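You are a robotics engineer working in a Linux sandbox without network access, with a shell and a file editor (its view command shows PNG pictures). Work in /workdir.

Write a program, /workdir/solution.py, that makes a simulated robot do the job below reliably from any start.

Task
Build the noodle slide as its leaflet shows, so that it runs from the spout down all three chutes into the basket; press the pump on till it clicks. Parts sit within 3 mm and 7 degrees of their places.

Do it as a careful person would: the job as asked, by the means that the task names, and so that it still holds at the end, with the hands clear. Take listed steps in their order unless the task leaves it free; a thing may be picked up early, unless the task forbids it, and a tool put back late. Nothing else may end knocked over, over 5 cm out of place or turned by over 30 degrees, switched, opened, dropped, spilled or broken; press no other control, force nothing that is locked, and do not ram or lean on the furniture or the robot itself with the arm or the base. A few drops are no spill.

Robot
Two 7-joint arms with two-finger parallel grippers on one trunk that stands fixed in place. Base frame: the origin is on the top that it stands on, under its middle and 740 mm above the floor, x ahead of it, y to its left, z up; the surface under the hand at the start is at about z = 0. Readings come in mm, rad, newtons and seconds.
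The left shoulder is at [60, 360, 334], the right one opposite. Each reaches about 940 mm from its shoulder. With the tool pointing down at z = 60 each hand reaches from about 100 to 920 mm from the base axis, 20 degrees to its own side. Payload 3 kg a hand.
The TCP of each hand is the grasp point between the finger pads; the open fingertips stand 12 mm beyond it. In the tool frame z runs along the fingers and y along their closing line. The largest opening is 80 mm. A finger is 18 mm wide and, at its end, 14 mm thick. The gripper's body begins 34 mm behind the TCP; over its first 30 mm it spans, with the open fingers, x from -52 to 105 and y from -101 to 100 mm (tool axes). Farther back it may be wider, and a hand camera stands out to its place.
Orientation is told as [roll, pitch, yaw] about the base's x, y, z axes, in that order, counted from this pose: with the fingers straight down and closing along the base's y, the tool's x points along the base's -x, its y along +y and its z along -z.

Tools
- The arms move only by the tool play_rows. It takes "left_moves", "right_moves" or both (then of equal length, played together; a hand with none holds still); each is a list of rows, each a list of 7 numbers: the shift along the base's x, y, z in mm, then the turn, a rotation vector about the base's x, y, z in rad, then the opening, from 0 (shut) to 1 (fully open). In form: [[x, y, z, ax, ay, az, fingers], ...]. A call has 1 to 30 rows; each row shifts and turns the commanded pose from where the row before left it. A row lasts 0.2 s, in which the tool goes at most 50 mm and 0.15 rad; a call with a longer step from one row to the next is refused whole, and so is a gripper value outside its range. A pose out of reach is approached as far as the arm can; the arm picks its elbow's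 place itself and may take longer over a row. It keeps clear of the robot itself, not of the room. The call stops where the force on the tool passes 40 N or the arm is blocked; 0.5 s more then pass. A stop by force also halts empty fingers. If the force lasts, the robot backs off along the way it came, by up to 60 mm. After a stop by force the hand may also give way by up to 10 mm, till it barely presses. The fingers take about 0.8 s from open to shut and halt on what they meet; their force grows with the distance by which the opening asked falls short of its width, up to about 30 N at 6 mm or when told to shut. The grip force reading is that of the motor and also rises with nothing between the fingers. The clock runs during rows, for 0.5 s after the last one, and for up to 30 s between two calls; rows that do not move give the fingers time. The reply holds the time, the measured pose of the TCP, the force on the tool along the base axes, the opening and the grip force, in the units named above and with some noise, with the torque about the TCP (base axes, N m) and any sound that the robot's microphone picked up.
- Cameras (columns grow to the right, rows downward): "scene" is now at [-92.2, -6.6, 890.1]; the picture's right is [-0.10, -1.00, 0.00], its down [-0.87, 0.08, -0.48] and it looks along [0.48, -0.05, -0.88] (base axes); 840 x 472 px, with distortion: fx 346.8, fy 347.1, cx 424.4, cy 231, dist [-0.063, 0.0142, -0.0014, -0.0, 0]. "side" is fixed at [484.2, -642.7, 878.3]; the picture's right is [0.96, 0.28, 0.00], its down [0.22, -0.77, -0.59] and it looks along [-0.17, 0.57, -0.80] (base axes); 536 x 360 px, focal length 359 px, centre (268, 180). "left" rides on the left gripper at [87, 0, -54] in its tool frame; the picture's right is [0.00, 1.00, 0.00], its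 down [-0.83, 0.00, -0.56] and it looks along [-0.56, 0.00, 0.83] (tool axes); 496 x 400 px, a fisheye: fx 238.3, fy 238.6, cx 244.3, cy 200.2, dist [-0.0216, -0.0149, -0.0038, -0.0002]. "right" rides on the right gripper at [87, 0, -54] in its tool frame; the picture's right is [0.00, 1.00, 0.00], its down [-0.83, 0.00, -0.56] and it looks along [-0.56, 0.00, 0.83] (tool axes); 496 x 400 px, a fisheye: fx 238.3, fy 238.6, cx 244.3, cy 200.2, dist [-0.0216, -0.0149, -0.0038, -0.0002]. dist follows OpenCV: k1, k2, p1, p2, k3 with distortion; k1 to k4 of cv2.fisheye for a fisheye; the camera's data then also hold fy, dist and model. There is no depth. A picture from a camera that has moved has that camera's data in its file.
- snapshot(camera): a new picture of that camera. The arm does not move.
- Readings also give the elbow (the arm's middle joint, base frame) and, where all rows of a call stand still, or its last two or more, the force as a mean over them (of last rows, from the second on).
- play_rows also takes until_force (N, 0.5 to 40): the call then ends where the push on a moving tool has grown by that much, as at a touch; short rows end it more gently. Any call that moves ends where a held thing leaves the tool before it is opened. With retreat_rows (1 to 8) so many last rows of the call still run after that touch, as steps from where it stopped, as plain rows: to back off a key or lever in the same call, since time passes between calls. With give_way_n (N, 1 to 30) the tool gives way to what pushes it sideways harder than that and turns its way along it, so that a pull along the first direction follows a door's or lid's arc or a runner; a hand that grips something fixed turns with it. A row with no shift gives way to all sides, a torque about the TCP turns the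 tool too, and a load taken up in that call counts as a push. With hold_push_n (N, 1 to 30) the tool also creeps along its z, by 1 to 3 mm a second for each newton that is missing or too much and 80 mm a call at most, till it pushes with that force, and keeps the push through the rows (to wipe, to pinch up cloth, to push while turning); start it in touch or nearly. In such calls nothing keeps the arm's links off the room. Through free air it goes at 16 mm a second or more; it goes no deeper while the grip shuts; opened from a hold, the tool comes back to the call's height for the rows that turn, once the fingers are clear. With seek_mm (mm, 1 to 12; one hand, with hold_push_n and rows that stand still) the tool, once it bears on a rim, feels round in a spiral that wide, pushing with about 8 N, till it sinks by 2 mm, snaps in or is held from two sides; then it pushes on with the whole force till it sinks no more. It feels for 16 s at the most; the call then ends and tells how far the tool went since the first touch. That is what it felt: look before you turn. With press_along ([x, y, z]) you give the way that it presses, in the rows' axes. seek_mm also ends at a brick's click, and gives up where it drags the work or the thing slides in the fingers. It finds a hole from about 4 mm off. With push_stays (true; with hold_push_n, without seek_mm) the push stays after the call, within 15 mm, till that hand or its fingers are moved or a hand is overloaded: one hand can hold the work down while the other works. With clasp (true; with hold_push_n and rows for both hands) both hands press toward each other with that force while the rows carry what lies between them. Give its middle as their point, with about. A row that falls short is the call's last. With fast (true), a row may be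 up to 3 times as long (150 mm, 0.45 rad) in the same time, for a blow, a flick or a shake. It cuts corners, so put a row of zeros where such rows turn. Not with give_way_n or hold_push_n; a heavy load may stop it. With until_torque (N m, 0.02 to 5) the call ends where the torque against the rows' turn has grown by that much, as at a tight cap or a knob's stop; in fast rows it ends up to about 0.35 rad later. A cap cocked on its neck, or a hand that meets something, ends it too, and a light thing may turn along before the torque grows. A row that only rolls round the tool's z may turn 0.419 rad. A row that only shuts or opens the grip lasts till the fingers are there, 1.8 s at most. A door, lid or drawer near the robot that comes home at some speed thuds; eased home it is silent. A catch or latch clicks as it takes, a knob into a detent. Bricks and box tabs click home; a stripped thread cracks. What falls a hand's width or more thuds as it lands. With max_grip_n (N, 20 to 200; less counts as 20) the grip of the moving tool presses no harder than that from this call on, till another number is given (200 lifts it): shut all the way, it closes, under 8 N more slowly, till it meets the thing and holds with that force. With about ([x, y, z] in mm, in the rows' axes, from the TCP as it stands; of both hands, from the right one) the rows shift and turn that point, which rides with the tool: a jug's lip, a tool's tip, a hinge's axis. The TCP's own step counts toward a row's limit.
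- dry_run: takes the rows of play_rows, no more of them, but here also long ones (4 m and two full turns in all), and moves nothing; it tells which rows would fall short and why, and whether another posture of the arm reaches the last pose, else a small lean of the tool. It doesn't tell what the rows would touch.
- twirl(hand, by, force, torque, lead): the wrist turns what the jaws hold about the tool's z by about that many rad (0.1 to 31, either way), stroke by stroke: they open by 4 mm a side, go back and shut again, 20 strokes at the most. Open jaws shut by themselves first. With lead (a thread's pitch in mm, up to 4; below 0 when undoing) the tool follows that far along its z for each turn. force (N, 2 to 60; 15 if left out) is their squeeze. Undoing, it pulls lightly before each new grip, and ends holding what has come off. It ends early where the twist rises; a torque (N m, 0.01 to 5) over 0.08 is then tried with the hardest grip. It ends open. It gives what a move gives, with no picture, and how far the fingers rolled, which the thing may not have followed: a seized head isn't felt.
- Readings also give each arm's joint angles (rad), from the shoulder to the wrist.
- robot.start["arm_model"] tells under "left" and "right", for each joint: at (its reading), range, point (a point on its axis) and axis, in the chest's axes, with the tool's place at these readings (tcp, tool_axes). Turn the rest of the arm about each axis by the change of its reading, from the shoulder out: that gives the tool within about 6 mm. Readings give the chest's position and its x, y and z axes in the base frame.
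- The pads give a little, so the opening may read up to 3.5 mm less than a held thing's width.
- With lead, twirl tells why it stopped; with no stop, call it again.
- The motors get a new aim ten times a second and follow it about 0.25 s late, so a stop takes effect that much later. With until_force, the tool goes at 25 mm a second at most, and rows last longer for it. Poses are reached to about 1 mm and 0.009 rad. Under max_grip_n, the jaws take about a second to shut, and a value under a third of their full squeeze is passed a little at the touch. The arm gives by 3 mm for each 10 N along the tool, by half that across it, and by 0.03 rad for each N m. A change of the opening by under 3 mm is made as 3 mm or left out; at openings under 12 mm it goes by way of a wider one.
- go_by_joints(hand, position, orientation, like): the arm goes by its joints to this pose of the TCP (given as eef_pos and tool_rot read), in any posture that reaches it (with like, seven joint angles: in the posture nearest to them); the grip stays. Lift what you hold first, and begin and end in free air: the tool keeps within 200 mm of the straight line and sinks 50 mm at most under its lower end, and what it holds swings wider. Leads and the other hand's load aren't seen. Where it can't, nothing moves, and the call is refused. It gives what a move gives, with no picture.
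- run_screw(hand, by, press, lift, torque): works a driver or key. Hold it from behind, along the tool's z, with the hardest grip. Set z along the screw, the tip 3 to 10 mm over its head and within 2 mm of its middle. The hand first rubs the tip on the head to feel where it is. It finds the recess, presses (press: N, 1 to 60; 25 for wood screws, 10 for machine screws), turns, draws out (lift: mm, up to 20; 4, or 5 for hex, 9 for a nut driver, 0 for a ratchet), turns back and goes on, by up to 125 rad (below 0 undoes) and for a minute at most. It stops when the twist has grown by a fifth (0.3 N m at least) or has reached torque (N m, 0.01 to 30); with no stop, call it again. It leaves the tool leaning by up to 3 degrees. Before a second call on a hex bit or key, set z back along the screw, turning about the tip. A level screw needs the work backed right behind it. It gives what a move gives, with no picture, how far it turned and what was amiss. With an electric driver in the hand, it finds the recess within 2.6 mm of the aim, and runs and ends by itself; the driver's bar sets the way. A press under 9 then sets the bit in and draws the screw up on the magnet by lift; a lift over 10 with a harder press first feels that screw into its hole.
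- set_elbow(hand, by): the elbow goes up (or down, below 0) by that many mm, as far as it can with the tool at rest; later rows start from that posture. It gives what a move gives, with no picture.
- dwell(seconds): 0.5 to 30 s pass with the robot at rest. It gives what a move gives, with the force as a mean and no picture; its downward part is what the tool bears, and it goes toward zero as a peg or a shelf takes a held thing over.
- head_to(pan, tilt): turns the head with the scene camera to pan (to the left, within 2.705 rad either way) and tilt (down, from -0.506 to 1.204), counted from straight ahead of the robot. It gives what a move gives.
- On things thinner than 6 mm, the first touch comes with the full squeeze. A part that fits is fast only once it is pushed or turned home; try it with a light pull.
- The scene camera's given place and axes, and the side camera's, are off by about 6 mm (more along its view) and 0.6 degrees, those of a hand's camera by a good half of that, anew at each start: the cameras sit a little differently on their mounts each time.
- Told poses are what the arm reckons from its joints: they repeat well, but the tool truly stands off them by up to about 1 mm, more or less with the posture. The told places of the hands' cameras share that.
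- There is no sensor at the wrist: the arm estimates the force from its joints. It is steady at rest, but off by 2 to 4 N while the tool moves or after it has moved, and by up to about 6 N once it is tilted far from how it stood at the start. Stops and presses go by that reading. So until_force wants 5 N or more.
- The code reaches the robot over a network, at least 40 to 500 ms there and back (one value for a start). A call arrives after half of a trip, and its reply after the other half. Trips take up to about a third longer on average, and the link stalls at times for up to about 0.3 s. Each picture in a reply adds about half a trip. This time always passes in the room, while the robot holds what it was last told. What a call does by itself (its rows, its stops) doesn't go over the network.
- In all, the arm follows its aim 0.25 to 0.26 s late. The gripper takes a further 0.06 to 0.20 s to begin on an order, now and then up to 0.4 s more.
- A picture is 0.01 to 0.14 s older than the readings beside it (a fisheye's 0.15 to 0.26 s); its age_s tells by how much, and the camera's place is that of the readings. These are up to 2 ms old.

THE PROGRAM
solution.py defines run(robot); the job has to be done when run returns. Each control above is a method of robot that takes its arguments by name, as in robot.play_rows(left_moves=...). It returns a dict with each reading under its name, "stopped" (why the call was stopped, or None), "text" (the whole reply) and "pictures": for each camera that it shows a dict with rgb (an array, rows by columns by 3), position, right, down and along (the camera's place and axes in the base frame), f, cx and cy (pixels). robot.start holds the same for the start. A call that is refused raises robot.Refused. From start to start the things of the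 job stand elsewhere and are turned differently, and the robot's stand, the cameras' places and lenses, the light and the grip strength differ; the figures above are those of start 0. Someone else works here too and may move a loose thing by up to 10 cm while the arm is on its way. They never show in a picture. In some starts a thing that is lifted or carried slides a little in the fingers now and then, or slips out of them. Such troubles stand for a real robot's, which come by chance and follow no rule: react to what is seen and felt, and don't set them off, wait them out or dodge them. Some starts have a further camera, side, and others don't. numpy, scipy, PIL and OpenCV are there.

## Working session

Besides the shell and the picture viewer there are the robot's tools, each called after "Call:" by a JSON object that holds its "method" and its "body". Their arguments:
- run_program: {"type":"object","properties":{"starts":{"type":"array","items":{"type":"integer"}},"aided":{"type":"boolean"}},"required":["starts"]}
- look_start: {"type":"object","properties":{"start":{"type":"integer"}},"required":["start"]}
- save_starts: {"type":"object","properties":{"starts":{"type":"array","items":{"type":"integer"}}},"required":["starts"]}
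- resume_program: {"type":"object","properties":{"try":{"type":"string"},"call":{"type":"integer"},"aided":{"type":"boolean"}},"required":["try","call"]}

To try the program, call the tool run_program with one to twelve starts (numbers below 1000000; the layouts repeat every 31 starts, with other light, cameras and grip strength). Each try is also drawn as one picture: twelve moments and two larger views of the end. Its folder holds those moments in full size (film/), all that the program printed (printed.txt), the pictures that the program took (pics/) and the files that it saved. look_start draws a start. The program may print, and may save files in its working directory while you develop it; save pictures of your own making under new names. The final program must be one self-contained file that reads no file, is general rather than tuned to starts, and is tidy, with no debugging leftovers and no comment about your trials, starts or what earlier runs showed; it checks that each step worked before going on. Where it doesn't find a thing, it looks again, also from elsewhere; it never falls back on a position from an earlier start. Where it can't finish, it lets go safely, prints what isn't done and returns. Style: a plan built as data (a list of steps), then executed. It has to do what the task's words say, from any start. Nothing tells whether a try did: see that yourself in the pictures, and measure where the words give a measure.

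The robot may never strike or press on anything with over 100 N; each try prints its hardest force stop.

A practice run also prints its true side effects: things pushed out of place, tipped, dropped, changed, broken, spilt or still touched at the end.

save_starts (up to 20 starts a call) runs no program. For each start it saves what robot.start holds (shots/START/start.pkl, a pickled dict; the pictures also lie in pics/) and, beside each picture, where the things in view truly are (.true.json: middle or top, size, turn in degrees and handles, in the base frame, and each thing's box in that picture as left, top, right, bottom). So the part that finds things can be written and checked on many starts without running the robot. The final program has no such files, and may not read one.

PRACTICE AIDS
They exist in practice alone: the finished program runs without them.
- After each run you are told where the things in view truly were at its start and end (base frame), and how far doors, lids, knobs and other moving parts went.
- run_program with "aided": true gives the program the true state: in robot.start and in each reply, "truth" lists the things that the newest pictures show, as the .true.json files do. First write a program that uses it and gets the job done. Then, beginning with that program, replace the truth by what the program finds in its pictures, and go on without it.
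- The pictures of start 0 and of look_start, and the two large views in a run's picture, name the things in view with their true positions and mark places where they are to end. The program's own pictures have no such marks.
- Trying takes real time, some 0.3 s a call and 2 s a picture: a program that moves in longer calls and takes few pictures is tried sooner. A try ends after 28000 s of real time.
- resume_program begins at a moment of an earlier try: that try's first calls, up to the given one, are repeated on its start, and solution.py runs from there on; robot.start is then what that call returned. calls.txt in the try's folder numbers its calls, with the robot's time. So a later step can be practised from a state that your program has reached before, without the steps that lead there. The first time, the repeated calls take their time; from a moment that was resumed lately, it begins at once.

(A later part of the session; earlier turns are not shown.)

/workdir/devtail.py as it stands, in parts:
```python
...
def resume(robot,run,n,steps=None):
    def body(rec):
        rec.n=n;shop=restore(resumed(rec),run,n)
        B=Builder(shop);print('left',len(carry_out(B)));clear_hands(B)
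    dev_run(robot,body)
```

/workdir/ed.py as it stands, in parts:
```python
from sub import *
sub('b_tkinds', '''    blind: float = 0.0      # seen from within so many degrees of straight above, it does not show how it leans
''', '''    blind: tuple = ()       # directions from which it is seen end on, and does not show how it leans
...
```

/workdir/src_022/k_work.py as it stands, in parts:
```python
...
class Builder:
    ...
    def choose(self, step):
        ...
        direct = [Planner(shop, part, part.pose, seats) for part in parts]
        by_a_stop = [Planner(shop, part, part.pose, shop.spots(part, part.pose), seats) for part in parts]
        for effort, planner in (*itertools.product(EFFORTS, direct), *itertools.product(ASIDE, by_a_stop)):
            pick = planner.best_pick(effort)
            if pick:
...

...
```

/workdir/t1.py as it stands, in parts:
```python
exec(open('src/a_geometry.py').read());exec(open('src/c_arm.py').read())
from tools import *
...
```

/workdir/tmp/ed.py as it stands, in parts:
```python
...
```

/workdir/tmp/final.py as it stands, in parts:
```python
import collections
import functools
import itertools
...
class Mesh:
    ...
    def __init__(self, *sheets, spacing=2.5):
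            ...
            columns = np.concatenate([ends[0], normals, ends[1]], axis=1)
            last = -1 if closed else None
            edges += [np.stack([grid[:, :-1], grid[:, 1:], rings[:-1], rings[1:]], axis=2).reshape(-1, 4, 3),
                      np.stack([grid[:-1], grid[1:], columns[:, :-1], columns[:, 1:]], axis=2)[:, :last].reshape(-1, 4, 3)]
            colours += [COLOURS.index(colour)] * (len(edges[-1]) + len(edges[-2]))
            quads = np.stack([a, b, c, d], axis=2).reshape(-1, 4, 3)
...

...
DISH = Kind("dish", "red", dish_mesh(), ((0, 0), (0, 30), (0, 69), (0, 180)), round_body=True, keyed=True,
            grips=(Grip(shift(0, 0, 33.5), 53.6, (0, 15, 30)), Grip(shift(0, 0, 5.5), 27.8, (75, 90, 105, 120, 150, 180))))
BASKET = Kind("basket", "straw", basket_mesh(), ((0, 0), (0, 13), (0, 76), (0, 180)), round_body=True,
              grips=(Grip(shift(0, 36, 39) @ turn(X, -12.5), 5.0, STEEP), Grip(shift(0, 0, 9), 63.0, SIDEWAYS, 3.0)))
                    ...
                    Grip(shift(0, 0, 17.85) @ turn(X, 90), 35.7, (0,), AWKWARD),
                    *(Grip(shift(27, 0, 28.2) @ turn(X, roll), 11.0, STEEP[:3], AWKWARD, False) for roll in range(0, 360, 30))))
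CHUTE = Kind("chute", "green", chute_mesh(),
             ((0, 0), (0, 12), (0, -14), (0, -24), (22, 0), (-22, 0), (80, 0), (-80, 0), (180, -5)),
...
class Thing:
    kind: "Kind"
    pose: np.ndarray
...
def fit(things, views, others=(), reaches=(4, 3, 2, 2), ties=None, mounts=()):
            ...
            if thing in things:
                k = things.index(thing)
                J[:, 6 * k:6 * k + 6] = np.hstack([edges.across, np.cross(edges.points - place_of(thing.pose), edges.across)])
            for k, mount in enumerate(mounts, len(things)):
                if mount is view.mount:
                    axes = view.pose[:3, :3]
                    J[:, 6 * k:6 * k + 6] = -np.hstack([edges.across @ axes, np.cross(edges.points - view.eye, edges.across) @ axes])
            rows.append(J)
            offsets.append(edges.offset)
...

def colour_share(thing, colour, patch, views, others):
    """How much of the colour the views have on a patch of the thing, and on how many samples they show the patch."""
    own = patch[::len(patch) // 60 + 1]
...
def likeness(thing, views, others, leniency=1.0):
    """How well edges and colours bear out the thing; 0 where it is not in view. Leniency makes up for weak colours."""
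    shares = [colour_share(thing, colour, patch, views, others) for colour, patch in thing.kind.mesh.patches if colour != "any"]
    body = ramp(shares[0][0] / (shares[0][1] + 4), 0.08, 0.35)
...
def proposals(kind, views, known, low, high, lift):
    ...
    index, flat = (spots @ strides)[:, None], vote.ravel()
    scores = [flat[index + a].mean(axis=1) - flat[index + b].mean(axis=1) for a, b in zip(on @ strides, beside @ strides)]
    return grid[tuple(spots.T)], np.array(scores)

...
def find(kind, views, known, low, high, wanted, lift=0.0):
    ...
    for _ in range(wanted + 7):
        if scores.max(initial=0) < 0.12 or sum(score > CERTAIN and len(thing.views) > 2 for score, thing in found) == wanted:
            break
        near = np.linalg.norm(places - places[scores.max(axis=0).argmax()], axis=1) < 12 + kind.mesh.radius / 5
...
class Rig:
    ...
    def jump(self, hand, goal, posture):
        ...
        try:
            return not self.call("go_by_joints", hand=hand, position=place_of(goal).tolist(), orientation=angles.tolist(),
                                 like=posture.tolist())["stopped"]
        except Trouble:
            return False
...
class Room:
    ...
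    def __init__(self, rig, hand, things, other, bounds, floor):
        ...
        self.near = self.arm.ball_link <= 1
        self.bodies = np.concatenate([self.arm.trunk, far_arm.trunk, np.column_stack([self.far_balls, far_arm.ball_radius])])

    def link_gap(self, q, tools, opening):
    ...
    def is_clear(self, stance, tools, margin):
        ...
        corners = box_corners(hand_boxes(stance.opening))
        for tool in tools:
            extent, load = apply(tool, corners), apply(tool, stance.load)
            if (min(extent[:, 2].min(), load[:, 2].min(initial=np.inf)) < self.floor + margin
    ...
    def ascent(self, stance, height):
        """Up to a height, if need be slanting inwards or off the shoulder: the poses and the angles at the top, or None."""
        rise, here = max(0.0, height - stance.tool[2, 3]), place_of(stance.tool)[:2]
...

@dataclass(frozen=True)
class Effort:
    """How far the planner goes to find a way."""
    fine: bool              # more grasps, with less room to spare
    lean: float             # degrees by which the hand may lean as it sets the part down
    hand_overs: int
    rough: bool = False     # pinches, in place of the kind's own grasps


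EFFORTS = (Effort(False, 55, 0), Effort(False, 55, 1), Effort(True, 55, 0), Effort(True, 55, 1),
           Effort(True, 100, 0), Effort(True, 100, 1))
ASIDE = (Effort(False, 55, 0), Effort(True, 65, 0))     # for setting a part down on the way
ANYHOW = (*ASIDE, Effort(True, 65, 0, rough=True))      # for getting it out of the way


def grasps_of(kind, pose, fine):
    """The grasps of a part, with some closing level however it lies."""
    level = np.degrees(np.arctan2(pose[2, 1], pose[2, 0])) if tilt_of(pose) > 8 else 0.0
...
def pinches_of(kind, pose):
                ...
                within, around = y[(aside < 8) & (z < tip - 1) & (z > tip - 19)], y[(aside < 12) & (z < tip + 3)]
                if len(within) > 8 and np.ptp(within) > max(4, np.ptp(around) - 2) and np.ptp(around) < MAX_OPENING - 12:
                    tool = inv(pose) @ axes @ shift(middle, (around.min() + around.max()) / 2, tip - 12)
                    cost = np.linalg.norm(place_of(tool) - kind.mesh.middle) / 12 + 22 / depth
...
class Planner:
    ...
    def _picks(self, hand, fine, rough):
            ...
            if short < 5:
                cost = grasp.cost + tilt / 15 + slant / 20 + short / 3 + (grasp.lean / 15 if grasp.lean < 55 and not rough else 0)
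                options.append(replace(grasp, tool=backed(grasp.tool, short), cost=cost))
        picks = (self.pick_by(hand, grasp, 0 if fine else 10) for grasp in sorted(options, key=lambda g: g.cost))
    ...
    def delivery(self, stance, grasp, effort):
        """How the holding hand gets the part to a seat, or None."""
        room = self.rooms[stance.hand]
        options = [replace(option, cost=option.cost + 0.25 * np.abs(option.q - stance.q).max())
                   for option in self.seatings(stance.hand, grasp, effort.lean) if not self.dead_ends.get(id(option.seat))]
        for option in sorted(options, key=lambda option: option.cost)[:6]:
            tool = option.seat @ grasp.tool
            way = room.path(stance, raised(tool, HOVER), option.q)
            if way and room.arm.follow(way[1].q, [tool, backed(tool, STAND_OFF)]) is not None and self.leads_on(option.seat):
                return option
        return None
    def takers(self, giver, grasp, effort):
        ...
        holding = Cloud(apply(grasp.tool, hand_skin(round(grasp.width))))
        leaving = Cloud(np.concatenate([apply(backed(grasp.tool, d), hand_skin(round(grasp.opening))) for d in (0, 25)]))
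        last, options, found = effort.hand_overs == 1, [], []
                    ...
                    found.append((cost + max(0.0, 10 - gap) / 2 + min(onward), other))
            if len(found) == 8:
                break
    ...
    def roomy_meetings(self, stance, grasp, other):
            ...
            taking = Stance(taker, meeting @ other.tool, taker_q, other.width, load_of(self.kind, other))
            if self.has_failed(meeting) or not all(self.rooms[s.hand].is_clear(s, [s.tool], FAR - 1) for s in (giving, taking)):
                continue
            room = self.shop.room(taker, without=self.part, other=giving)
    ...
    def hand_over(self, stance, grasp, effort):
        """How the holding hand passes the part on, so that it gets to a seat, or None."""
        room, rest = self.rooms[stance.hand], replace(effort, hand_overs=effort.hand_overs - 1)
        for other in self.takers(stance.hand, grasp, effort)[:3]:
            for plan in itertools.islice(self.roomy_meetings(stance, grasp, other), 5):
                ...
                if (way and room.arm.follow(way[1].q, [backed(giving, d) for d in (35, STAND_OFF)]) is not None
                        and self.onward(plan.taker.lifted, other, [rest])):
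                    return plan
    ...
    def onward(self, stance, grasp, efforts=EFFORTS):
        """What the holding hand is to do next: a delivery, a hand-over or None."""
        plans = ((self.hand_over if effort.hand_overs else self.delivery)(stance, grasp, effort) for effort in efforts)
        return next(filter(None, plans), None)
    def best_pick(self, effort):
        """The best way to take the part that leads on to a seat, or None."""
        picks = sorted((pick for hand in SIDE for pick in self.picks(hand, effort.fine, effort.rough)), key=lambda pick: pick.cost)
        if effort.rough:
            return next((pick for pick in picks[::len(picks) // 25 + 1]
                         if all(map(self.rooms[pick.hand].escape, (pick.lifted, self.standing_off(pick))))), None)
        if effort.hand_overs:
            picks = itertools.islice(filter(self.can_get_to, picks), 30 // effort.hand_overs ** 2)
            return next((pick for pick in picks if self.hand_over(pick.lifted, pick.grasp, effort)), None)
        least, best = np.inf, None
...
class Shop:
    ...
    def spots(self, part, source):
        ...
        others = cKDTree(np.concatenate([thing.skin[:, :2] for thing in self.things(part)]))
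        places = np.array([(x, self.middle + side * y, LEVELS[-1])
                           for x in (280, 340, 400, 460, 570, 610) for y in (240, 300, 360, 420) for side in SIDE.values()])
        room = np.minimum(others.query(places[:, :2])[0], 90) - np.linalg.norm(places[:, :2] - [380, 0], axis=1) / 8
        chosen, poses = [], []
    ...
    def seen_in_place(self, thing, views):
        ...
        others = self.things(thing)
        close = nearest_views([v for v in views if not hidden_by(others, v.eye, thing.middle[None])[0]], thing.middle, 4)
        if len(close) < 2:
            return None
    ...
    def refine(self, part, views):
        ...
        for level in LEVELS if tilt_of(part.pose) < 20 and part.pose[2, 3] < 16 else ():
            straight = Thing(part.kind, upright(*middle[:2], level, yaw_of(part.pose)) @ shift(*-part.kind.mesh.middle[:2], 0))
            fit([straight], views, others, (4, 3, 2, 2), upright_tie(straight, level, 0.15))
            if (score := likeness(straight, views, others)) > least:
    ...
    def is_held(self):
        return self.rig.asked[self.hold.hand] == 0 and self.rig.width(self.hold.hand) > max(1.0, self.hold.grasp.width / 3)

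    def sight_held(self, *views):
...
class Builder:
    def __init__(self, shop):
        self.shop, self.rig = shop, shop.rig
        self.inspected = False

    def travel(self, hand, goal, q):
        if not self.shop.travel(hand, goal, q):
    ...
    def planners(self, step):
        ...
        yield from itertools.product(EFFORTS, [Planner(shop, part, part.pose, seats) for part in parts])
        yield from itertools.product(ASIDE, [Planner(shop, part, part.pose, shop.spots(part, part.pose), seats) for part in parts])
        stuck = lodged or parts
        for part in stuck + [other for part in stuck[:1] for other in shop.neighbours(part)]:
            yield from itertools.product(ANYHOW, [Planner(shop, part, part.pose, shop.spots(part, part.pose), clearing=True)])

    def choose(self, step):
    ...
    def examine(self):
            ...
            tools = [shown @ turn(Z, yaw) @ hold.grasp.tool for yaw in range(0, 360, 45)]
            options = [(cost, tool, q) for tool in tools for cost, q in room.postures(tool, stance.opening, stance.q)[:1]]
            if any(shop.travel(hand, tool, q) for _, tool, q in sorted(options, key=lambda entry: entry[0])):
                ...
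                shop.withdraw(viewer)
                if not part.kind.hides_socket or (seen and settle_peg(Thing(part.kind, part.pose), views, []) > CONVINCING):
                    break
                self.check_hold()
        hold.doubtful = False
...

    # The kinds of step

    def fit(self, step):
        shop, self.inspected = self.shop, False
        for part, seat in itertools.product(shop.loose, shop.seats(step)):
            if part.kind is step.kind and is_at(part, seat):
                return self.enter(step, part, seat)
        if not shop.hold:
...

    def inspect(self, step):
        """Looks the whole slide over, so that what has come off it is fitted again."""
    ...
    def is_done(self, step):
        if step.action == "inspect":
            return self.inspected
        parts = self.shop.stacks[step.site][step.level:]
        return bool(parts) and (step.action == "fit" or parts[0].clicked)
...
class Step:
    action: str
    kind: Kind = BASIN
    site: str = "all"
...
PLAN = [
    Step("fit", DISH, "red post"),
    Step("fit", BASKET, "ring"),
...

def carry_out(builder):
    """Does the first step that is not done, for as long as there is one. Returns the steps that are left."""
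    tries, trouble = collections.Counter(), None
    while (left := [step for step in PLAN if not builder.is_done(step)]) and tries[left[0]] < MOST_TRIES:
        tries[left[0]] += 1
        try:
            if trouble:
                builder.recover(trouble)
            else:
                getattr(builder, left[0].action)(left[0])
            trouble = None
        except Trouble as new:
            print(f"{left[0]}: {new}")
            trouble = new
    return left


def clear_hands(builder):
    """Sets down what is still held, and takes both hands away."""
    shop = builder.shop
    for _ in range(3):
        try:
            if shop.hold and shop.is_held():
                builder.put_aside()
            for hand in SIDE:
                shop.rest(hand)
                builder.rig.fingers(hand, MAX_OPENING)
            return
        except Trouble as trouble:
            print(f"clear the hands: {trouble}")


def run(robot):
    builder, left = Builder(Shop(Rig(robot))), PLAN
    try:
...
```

```bash
cd /workdir && cp -r src src_032 && cat > y8.py <<'E'
from sub import *
sub('a_geometry', "import collections\n", '''"""Builds the noodle slide as its leaflet shows.

The parts are found by fitting their shapes to the pictures of the hands' cameras. PLAN, at the end of this file, lists
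the steps. For each, a grasp and a clear way are planned, with a hand-over where the part has to be turned; the part is
looked at before it is taken, in the fingers and in its place. After any trouble the robot looks again and goes on
from the first step that is not done.
"""

import collections
''')
sub('b_shapes', """            last = -1 if closed else None
            edges += [np.stack([grid[:, :-1], grid[:, 1:], rings[:-1], rings[1:]], axis=2).reshape(-1, 4, 3),
                      np.stack([grid[:-1], grid[1:], columns[:, :-1], columns[:, 1:]], axis=2)[:, :last].reshape(-1, 4, 3)]
""", """            around = np.stack([grid[:, :-1], grid[:, 1:], rings[:-1], rings[1:]], axis=2)
            along = np.stack([grid[:-1], grid[1:], columns[:, :-1], columns[:, 1:]], axis=2)
            edges += [around.reshape(-1, 4, 3), (along[:, :-1] if closed else along).reshape(-1, 4, 3)]
""")
sub('b_tkinds', "53.6, (0, 15, 30)), Grip(shift(0, 0, 5.5)", "53.6, (0, 15, 30)),\n                   Grip(shift(0, 0, 5.5)")
sub('b_tkinds', "AWKWARD, False) for roll in range(0, 360, 30))))", "AWKWARD, False)\n                      for roll in range(0, 360, 30))))")
sub('e_fit', """                k = things.index(thing)
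                J[:, 6 * k:6 * k + 6] = np.hstack([edges.across, np.cross(edges.points - place_of(thing.pose), edges.across)])
""", """                k, turning = things.index(thing), np.cross(edges.points - place_of(thing.pose), edges.across)
                J[:, 6 * k:6 * k + 6] = np.hstack([edges.across, turning])
""")
sub('e_fit', """                    axes = view.pose[:3, :3]
                    J[:, 6 * k:6 * k + 6] = -np.hstack([edges.across @ axes, np.cross(edges.points - view.eye, edges.across) @ axes])
""", """                    axes, turning = view.pose[:3, :3], np.cross(edges.points - view.eye, edges.across)
                    J[:, 6 * k:6 * k + 6] = -np.hstack([edges.across @ axes, turning @ axes])
""")
sub('e_fit', 'kind: "Kind"', 'kind: Kind')
sub('f_find', "views, others) for colour, patch in thing.kind.mesh.patches if", "views, others)\n              for colour, patch in thing.kind.mesh.patches if")
sub('f_find', "flat[index + b].mean(axis=1) for a, b in", "flat[index + b].mean(axis=1)\n              for a, b in")
sub('f_find', """        if scores.max(initial=0) < 0.12 or sum(score > CERTAIN and len(thing.views) > 2 for score, thing in found) == wanted:
""", """        certain = sum(score > CERTAIN and len(thing.views) > 2 for score, thing in found)
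        if scores.max(initial=0) < 0.12 or certain == wanted:
""")
sub('g_rig', """            return not self.call("go_by_joints", hand=hand, position=place_of(goal).tolist(), orientation=angles.tolist(),
                                 like=posture.tolist())["stopped"]
""", """            return not self.call("go_by_joints", hand=hand, position=place_of(goal).tolist(),
                                 orientation=angles.tolist(), like=posture.tolist())["stopped"]
""")
sub('h_room', """        self.bodies = np.concatenate([self.arm.trunk, far_arm.trunk, np.column_stack([self.far_balls, far_arm.ball_radius])])
""", """        self.bodies = np.vstack([self.arm.trunk, far_arm.trunk, np.column_stack([self.far_balls, far_arm.ball_radius])])
""")
sub('h_room', "Up to a height, if need be slanting inwards or off the shoulder: the poses and the angles at the top, or None.", "Up to a height, if need be slanting in or off the shoulder: the poses and the last angles, or None.")
sub('i_plan', """                if len(within) > 8 and np.ptp(within) > max(4, np.ptp(around) - 2) and np.ptp(around) < MAX_OPENING - 12:
""", """                even = len(within) > 8 and np.ptp(within) > max(4, np.ptp(around) - 2)
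                if even and np.ptp(around) < MAX_OPENING - 12:
""")
sub('i_plan', """                cost = grasp.cost + tilt / 15 + slant / 20 + short / 3 + (grasp.lean / 15 if grasp.lean < 55 and not rough else 0)
""", """                lean = grasp.lean if grasp.lean < 55 and not rough else 0
                cost = grasp.cost + tilt / 15 + slant / 20 + short / 3 + lean / 15
""")
sub('i_plan', """                   for option in self.seatings(stance.hand, grasp, effort.lean) if not self.dead_ends.get(id(option.seat))]
""", """                   for option in self.seatings(stance.hand, grasp, effort.lean)
                   if not self.dead_ends.get(id(option.seat))]
""")
sub('i_plan', """            if way and room.arm.follow(way[1].q, [tool, backed(tool, STAND_OFF)]) is not None and self.leads_on(option.seat):
""", """            can_leave = way and room.arm.follow(way[1].q, [tool, backed(tool, STAND_OFF)]) is not None
            if can_leave and self.leads_on(option.seat):
""")
redef('i_plan', "        leaving = Cloud(np.concatenate([apply(backed", "            if len(found) == 8:", """        opened = hand_skin(round(grasp.opening))
        leaving = Cloud(np.concatenate([apply(backed(grasp.tool, d), opened) for d in (0, 25)]))
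        options, found = [], []
        for other in all_grasps(self.kind, effort.fine):
            apart = np.degrees(np.arccos(np.clip(other.tool[:3, 2] @ grasp.tool[:3, 2], -1, 1)))
            if apart > 65 and other.lean <= effort.lean - 8:
                options.append((other.cost + other.lean / 8 + max(0, 100 - apart) / 20, other))
        for cost, other in sorted(options, key=lambda entry: entry[0]):
            gap = leaving.gap(other.tool, other.width)
            for d in (0, 20, 45) if gap > 3 else ():
                gap = min(gap, holding.gap(backed(other.tool, d), other.opening))
            if gap > 3 and fits_round(self.kind, other) and (onward := self.seatings(OTHER[giver], other, effort.lean)):
                found.append((cost + max(0.0, 10 - gap) / 2 + min(option.cost for option in onward), other))
""")
sub('i_plan', """            if self.has_failed(meeting) or not all(self.rooms[s.hand].is_clear(s, [s.tool], FAR - 1) for s in (giving, taking)):
""", """            clear = (self.rooms[each.hand].is_clear(each, [each.tool], FAR - 1) for each in (giving, taking))
            if self.has_failed(meeting) or not all(clear):
""")
sub('i_plan', "        room, rest = self.rooms[stance.hand], replace(effort, hand_overs=effort.hand_overs - 1)\n", "        room = self.rooms[stance.hand]\n")
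sub('i_plan', "and self.onward(plan.taker.lifted, other, [rest])):", "and self.delivery(plan.taker.lifted, other, effort)):")
sub('i_plan', "(self.hand_over if effort.hand_overs else self.delivery)", "(self.hand_over if effort.hand_over else self.delivery)")
sub('i_plan', """        picks = sorted((pick for hand in SIDE for pick in self.picks(hand, effort.fine, effort.rough)), key=lambda pick: pick.cost)
""", """        picks = [pick for hand in SIDE for pick in self.picks(hand, effort.fine, effort.rough)]
        picks.sort(key=lambda pick: pick.cost)
""")
sub('i_plan', """        if effort.hand_overs:
            picks = itertools.islice(filter(self.can_get_to, picks), 30 // effort.hand_overs ** 2)
""", """        if effort.hand_over:
            picks = itertools.islice(filter(self.can_get_to, picks), 30)
""")
redef('i_plan', "    fine: bool              # more grasps", "def grasps_of(", '''    lean: float                 # degrees by which the hand may lean as it sets the part down
    fine: bool = False          # more grasps, with less room to spare
    hand_over: bool = False
    rough: bool = False         # pinches, in place of the kind's own grasps


EFFORTS = tuple(Effort(lean, fine, hand_over) for lean, fine in ((55, False), (55, True), (100, True))
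                for hand_over in (False, True))
ASIDE = (Effort(55), Effort(65, fine=True))             # for setting a part down on the way
ANYHOW = (*ASIDE, Effort(65, fine=True, rough=True))    # for getting it out of the way


''')
sub('j_shop', """        places = np.array([(x, self.middle + side * y, LEVELS[-1])
                           for x in (280, 340, 400, 460, 570, 610) for y in (240, 300, 360, 420) for side in SIDE.values()])
""", """        places = np.array([(x, self.middle + side * y, LEVELS[-1]) for x in (280, 340, 400, 460, 570, 610)
                           for y in (240, 300, 360, 420) for side in SIDE.values()])
""")
sub('j_shop', """        close = nearest_views([v for v in views if not hidden_by(others, v.eye, thing.middle[None])[0]], thing.middle, 4)
""", """        unhindered = [view for view in views if not hidden_by(others, view.eye, thing.middle[None])[0]]
        close = nearest_views(unhindered, thing.middle, 4)
""")
sub('j_shop', """            straight = Thing(part.kind, upright(*middle[:2], level, yaw_of(part.pose)) @ shift(*-part.kind.mesh.middle[:2], 0))
""", """            to_foot = shift(*-part.kind.mesh.middle[:2], 0)
            straight = Thing(part.kind, upright(*middle[:2], level, yaw_of(part.pose)) @ to_foot)
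""")
sub('j_shop', """        return self.rig.asked[self.hold.hand] == 0 and self.rig.width(self.hold.hand) > max(1.0, self.hold.grasp.width / 3)
""", """        hand, least = self.hold.hand, max(1.0, self.hold.grasp.width / 3)
        return self.rig.asked[hand] == 0 and self.rig.width(hand) > least
""")
sub('k_work', """        yield from itertools.product(ASIDE, [Planner(shop, part, part.pose, shop.spots(part, part.pose), seats) for part in parts])
""", """        by_a_stop = [Planner(shop, part, part.pose, shop.spots(part, part.pose), seats) for part in parts]
        yield from itertools.product(ASIDE, by_a_stop)
""")
sub('k_work', """            yield from itertools.product(ANYHOW, [Planner(shop, part, part.pose, shop.spots(part, part.pose), clearing=True)])
""", """            clearing = Planner(shop, part, part.pose, shop.spots(part, part.pose), clearing=True)
            yield from ((effort, clearing) for effort in ANYHOW)
""")
sub('k_work', "for tool in tools for cost, q in room.postures(tool, stance.opening, stance.q)[:1]]", "for tool in tools\n                       for cost, q in room.postures(tool, stance.opening, stance.q)[:1]]")
sub('k_work', """                if not part.kind.hides_socket or (seen and settle_peg(Thing(part.kind, part.pose), views, []) > CONVINCING):
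                    break
""", """                socket_seen = seen and settle_peg(Thing(part.kind, part.pose), views, []) > CONVINCING
                if socket_seen or not part.kind.hides_socket:
                    break
""")
# the survey as a step
sub('k_work', "        self.inspected = False\n\n    def travel", "        self.surveyed = self.inspected = False\n\n    def travel")
sub('k_work', """    # The kinds of step

""", """    # The kinds of step

    def survey(self, _):
        self.shop.survey()
        self.surveyed = True

""")
sub('k_work', "    def inspect(self, step):", "    def inspect(self, _):")
sub('k_work', """        if step.action == "inspect":
            return self.inspected
""", """        if step.site is None:
            return self.surveyed if step.action == "survey" else self.inspected
""")
redef('l_job', "@dataclass(frozen=True)", "    Step(\"fit\", DISH", '''@dataclass(frozen=True)
class Step:
    action: str                             # the builder's method that does it
    kind: Kind = None
    site: str = None
    level: int = 0                          # how many parts are under it
    headings: tuple = (0, 90, 180, 270)     # degrees from the basin's x axis that it may face

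    def __str__(self):
        return f"{self.action} {self.kind.name} ({self.site})" if self.kind else self.action


PLAN = [
    Step("survey"),
''')
redef('l_job', "def carry_out(builder):", None, '''def carry_out(builder):
    """Does the first step that is not done, for as long as there is one. Returns the steps that are left."""
    tries, trouble = collections.Counter(), None
    while (left := [step for step in PLAN if not builder.is_done(step)]) and tries[left[0]] < MOST_TRIES:
        step = left[0]
        tries[step] += 1
        try:
            if trouble and builder.surveyed:
                builder.recover(trouble)
            else:
                builder.surveyed and dump(builder.shop)  #DEV
                note("STEP", step, step.level)  #DEV
                getattr(builder, step.action)(step)
            trouble = None
        except Exception as new:    # an unforeseen fault, too, must not end the program with a part in the hand
            print(f"{step}: {new}")
            note("TROUBLE", new)  #DEV
            isinstance(new, Trouble) or print(traceback.format_exc())  #DEV
            trouble = new
    return left


def clear_hands(builder):
    """Sets down what is still held, and takes both hands away."""
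    shop = builder.shop
    for _ in range(3):
        try:
            if shop.hold and shop.is_held():
                builder.put_aside()
            for hand in SIDE:
                shop.rest(hand)
                builder.rig.fingers(hand, MAX_OPENING)
            return
        except Trouble as trouble:
            print(f"clear the hands: {trouble}")


def run(robot):
    builder = Builder(Shop(Rig(robot)))
    left = carry_out(builder)
    clear_hands(builder)
    print("Not done: " + ", ".join(map(str, left)) if left else "The slide is built.")
''')
E
cat sub.py ed.py | head -30; python y8.py && sed -i 's/B=Builder(shop);print/B=Builder(shop);B.surveyed=True;print/' devtail.py && python build.py final && cp solution.py tmp/final.py && python build.py && python y7.py; awk 'length>120 {print NR": "$0}' tmp/final.py; grep -n "Effort(\|hand_overs\|PLAN\b" t13.py rp.py res.sh resm.sh e_res.py 2>/dev/null | cut -c1-160
```

```text
def sub(f,a,b,n=1):
    f=f if '.' in f else __import__('glob').glob(f'/workdir/src/{f}*.py')[0]
    s=open(f).read()
    if s.count(a)<1 or (n and s.count(a)>1): print('!!! SUB FAILED',s.count(a),f,repr(a[:70]));return
    open(f,'w').write(s.replace(a,b))
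def redef(f,start,end,new):
    """replaces from the text start up to (not including) the text end"""
    f=f if '.' in f else __import__('glob').glob(f'/workdir/src/{f}*.py')[0]
    s=open(f).read();i=s.find(start);j=s.find(end,i+1) if end else len(s)
    if i<0 or j<0: print('!!! REDEF FAILED',f,start,end);return
    open(f,'w').write(s[:i]+new+s[j:])
from sub import *
sub('b_tkinds', '''    blind: float = 0.0      # seen from within so many degrees of straight above, it does not show how it leans
''', '''    blind: tuple = ()       # directions from which it is seen end on, and does not show how it leans
''')
sub('b_tkinds', 'blind=25.0,', 'blind=(Z,),')
sub('b_tkinds', 'inv(CHUTE_AXIS)), count=3)', 'inv(CHUTE_AXIS)), count=3, blind=(X, -X))')
redef('i_plan', '''    @property
    def sight(self):''', '''

@dataclass
class Pick''', '''    def shows(self, kind):
        """Whether the hand's camera can tell how the part sits."""
        eye = self.tool[:3, :3] @ unit(place_of(CAMERA_ON_TOOL))
        return all(eye @ direction < 0.925 for direction in kind.blind)
''')
sub('i_plan', 'grasp.sight >= self.kind.blind', 'grasp.shows(self.kind)')
sub('i_plan', '''        poses = []
        for up, swing''', '''        places = [(x, middle + y * side, z) for x, y, z in itertools.product((300, 400), (-170, 0, 170), (230, 330))]
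        places = [p for p in places if all(np.linalg.norm(p[:2] - arm.shoulder[:2]) > 290 for arm in arms.values())]
def run
def press
def inspect
resm.sh:12:        done=[s for s in PLAN if B.is_done(s)]
resm.sh:13:        PLAN[:]=PLAN[:len(done)+${2:-99}]
e_res.py:9:        done=[s for s in PLAN if B.is_done(s)]
e_res.py:10:        PLAN[:]=PLAN[:len(done)+2]
```

```bash
cd /workdir && ls && ls runs 2>/dev/null | tail -30; sed -n 1,80p dev.py
```

```text
build.py
cal2.pkl
dev.py
devtail.py
e_1.py
e_2.py
e_3.py
e_dry.py
e_dry2.py
e_res.py
e_survey.py
e_unwind.py
ed.py
exp1.py
exp2.py
explib.py
gfit.py
lg.py
mounts.pkl
moves.pkl
ov.sh
pics
pv.py
ref.pkl
res.sh
resm.sh
rp.py
runs
shapes_dev.py
shots
solution.py
src
src_022
src_032
src_old1
src_old2
start0
sub.py
t1.py
t10.py
t11.py
t12.py
t13.py
t14.py
t15.py
t16.py
t17.py
t18.py
t19.py
t2.py
t20.py
t21.py
t22.py
t23.py
t24.py
t25.py
t26.py
t27.py
t28.py
t3.py
t30.py
t31.py
t32.py
t33.py
t34.py
t35.py
t36.py
t37.py
t38.py
t39.py
t4.py
t40.py
t41.py
t5.py
t6.py
t7.py
t8.py
t9.py
tmp
tools.py
tr.sh
u1.py
u2.py
u3.py
u4.py
u5.py
u6.py
u7.py
u8.py
u9.py
v1.py
v10.py
v11.py
v2.py
v3.py
v4.py
v5.py
v6.py
v7.py
v8.py
v9.py
w1.py
w2.py
w3.py
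w4.py
w5.py
w6.py
why.py
why2.py
why3.py
x1.py
x10.py
x11.py
x12.py
x13.py
x14.py
x15.py
x16.py
x17.py
x2.py
x3.py
x4.py
x5.py
x6.py
x7.py
x8.py
x9.py
y1.py
y2.py
y3.py
y4.py
y5.py
y6.py
y7.py
y8.py
028_start131
028_start132
028_start133
028_start134
028_start136
029_start127
030_start137
030_start138
030_start139
030_start140
030_start141
030_start142
030_start143
030_start144
031_start145
031_start146
031_start147
031_start148
031_start149
031_start150
031_start151
031_start152
032_start153
032_start154
032_start156
032_start157
032_start159
032_start160
032_start166
032_start181
import glob,time,sys
for f in sorted(glob.glob('/workdir/src/[a-w]_*.py')): exec(compile(open(f).read(),f,'exec'))
exec(open('/workdir/devtail.py').read())
import tools
from tools import save,grid,up,log,load,pickle
np.set_printoptions(precision=2,suppress=True,linewidth=200)
_S=load(0);ARMS={h:Arm(_S,h) for h in('left','right')}
def tool_of(s,h):
    T=shift(s[h+'_eef_pos']);T[:3,:3]=Rotation.from_euler('xyz',s[h+'_tool_rot']).as_matrix();return T@FINGERS_DOWN
class Fake:
    Refused=KeyError
    def __init__(s): s.start=_S
    def snapshot(s,camera): return {'pictures':{camera:s.pic}}
def mkviews(L,mounts=None):
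    rig=Rig(Fake());V=[]
    if mounts: rig.mounts=mounts
    for l in L:
        rig.state=l['state'];rig.robot.pic=l['pic'];v=rig.look(l['cam']);v.cam=l['cam'];v.tag=l['tag'];v.tool=rig.tool(v.cam) if v.cam in SIDE else None;V.append(v)
    return V,rig.mounts
def kind_of(name):
    if 'board' in name: return None
    for k in (LEAFLET,BASIN,*PARTS):
        if k.name in name: return k
def mstr(m): return step_between(np.eye(4),m)*[1,1,1,57.3,57.3,57.3]
def ref(s):
    th,M=pickle.load(open('/workdir/ref.pkl','rb'))[s];V,M=mkviews(tools.slog(s),M)
    return [Thing(KN[n],p) for n,p in th],V,M
class Sim:
    """kinematics only"""
    Refused=KeyError
    def __init__(s,start=None):
        s.start=dict(start or _S);s.q={h:np.array(s.start[h+'_joint angles']) for h in SIDE};s.w={h:80. for h in SIDE};s.stop={h:0 for h in SIDE}
        s.cmd={h:tool_of(s.start,h) for h in SIDE};s.n=0
    def reply(s):
        r={'stopped':None,'text':''};s.n+=1
        for h in SIDE:
            T=ARMS[h].tools(s.q[h])[0];r[h+'_eef_pos']=place_of(T);r[h+'_tool_rot']=Rotation.from_matrix((T@FINGERS_DOWN)[:3,:3]).as_euler('xyz')
            r[h+'_joint angles']=s.q[h];r[h+'_grip_width']=s.w[h];r[h+'_wrist_force']=[0,0,0]
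        return r
    def play_rows(s,**k):
        for h in SIDE:
            T=ARMS[h].tools(s.q[h])[0]
            for row in k.get(h+'_moves',[]):
                assert np.linalg.norm(row[:3])<=50 and np.linalg.norm(row[3:6])<=.15,row
                T=nudged(T,np.array(row[:6]));s.q[h]=ARMS[h].solve(s.q[h],T,8)[0][0];s.w[h]=max(row[6]*80,s.stop[h])
        return s.reply()
    def go_by_joints(s,hand,position,orientation,like):
        s.q[hand]=np.array(like);return s.reply()
    def head_to(s,**k): return s.reply()
    def dry_run(s,**k): return {}
def world(run,robot=None):
    if isinstance(run,int): th,M=pickle.load(open('/workdir/ref.pkl','rb'))[run]
    else: th,M=pickle.load(open(glob.glob(f'/workdir/runs/{run}*/world.pkl')[0],'rb'))
    shop=Shop(Rig(robot or Sim()));T=[Thing(KN[n],p) for n,p in th]
    shop.basin=[t for t in T if t.kind is BASIN][0];shop.loose=[t for t in T if t.kind is not BASIN]
    for c in shop.rig.mounts: shop.rig.mounts[c][:]=M[c]
    shop.floor=FLOOR
    if not robot:
        for h in SIDE: shop.rest(h)
    return shop
class Replay:
    def __init__(s,run):
        s.start,s.log,s.n0=(*pickle.load(open(glob.glob(f'/workdir/runs/{run}*/log.pkl')[0],'rb')),0)[:3];s.n=0;REC[0]=s
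    class Refused(Exception): pass
    def __getattr__(s,name):
        def call(**k):
            if s.n>=len(s.log): raise SystemExit('log ends')
            n,kk,r=s.log[s.n];s.n+=1
            if n!=name: raise SystemExit(f'diverged at {s.n}: {name} for {n}')
            if isinstance(r,str): raise s.Refused(r)
            return r
        return call
def logviews(run,mounts=None):
    """call number -> view"""
    R=Replay(run);rig=Rig(Fake());rig.state=dict(R.start);V={};REC[0]=None
    if mounts: rig.mounts=mounts
    for i,(n,k,rep) in enumerate(R.log,1+R.n0):
        if n=='snapshot':
            rig.robot.pic=rep['pictures'][k['camera']];V[i]=v=rig.look(k['camera']);v.cam=k['camera'];v.state=dict(rig.state);v.age=rig.robot.pic['age_s']
            v.tool=rig.tool(v.cam) if v.cam in SIDE else None
```

```bash
cd /workdir && cat src/l_job.py
```

```text
# ---------------------------------------------------------------------------
# The job, in the leaflet's order
# ---------------------------------------------------------------------------

@dataclass(frozen=True)
class Step:
    action: str                             # the builder's method that does it
    kind: Kind = None
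    site: str = None
    level: int = 0                          # how many parts are under it
    headings: tuple = (0, 90, 180, 270)     # degrees from the basin's x axis that it may face

    def __str__(self):
        return f"{self.action} {self.kind.name} ({self.site})" if self.kind else self.action


PLAN = [
    Step("survey"),
    Step("fit", DISH, "red post"),
    Step("fit", BASKET, "ring"),
    Step("fit", PUMP, "black post"),
    Step("press", PUMP, "black post"),
    Step("fit", JOINT, "first green post"),
    Step("fit", CHUTE, "first green post", 1, (180,)),
    Step("fit", JOINT, "second green post"),
    Step("fit", JOINT, "second green post", 1),
    Step("fit", CHUTE, "second green post", 2, (-90,)),
    Step("fit", JOINT, "third green post"),
    Step("fit", JOINT, "third green post", 1),
    Step("fit", JOINT, "third green post", 2),
    Step("fit", CHUTE, "third green post", 3, (0,)),
    Step("fit", RISER, "black post", 1),
    Step("fit", SPOUT, "black post", 2, (0,)),
    Step("inspect"),
]
MOST_TRIES = 30         # at any one step, recoveries included


def carry_out(builder):
    """Does the first step that is not done, for as long as there is one. Returns the steps that are left."""
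    tries, trouble = collections.Counter(), None
    while (left := [step for step in PLAN if not builder.is_done(step)]) and tries[left[0]] < MOST_TRIES:
        step = left[0]
        tries[step] += 1
        try:
            if trouble and builder.surveyed:
                builder.recover(trouble)
            else:
                builder.surveyed and dump(builder.shop)  #DEV
                note("STEP", step, step.level)  #DEV
                getattr(builder, step.action)(step)
            trouble = None
        except Exception as new:    # an unforeseen fault, too, must not end the program with a part in the hand
            print(f"{step}: {new}")
            note("TROUBLE", new)  #DEV
            isinstance(new, Trouble) or print(traceback.format_exc())  #DEV
            trouble = new
    return left


def clear_hands(builder):
    """Sets down what is still held, and takes both hands away."""
    shop = builder.shop
    for _ in range(3):
        try:
            if shop.hold and shop.is_held():
                builder.put_aside()
            for hand in SIDE:
                shop.rest(hand)
                builder.rig.fingers(hand, MAX_OPENING)
            return
        except Trouble as trouble:
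            print(f"clear the hands: {trouble}")


def run(robot):
    builder = Builder(Shop(Rig(robot)))
    left = carry_out(builder)
    clear_hands(builder)
    print("Not done: " + ", ".join(map(str, left)) if left else "The slide is built.")
```

```bash
cd /workdir && export OMP_NUM_THREADS=1 OPENBLAS_NUM_THREADS=1 && for r in 032_start153 032_start159; do ( timeout 560 python -c "
from dev import *
import time
t=time.time()
R=Replay('$r')
try:
    run(R)
except SystemExit as e: print('EXIT',e)
print(R.n,len(R.log),time.time()-t)
" > tmp/rep_$r.txt 2>&1 & ) ; done; sleep 240; tail -n 5 tmp/rep_032_start153.txt tmp/rep_032_start159.txt | cut -c1-200
```

```text
==> tmp/rep_032_start153.txt <==
fit dish (red post): the fingers did not get hold of the dish
fit pump (black post): the pump is not where it was
The slide is built.
431 431 161.45456552505493

==> tmp/rep_032_start159.txt <==
fit pump (black post): the pump is not where it was
fit joint (third green post): the right hand finds no clear way to the left one
The slide is built.
430 430 126.95774579048157
```

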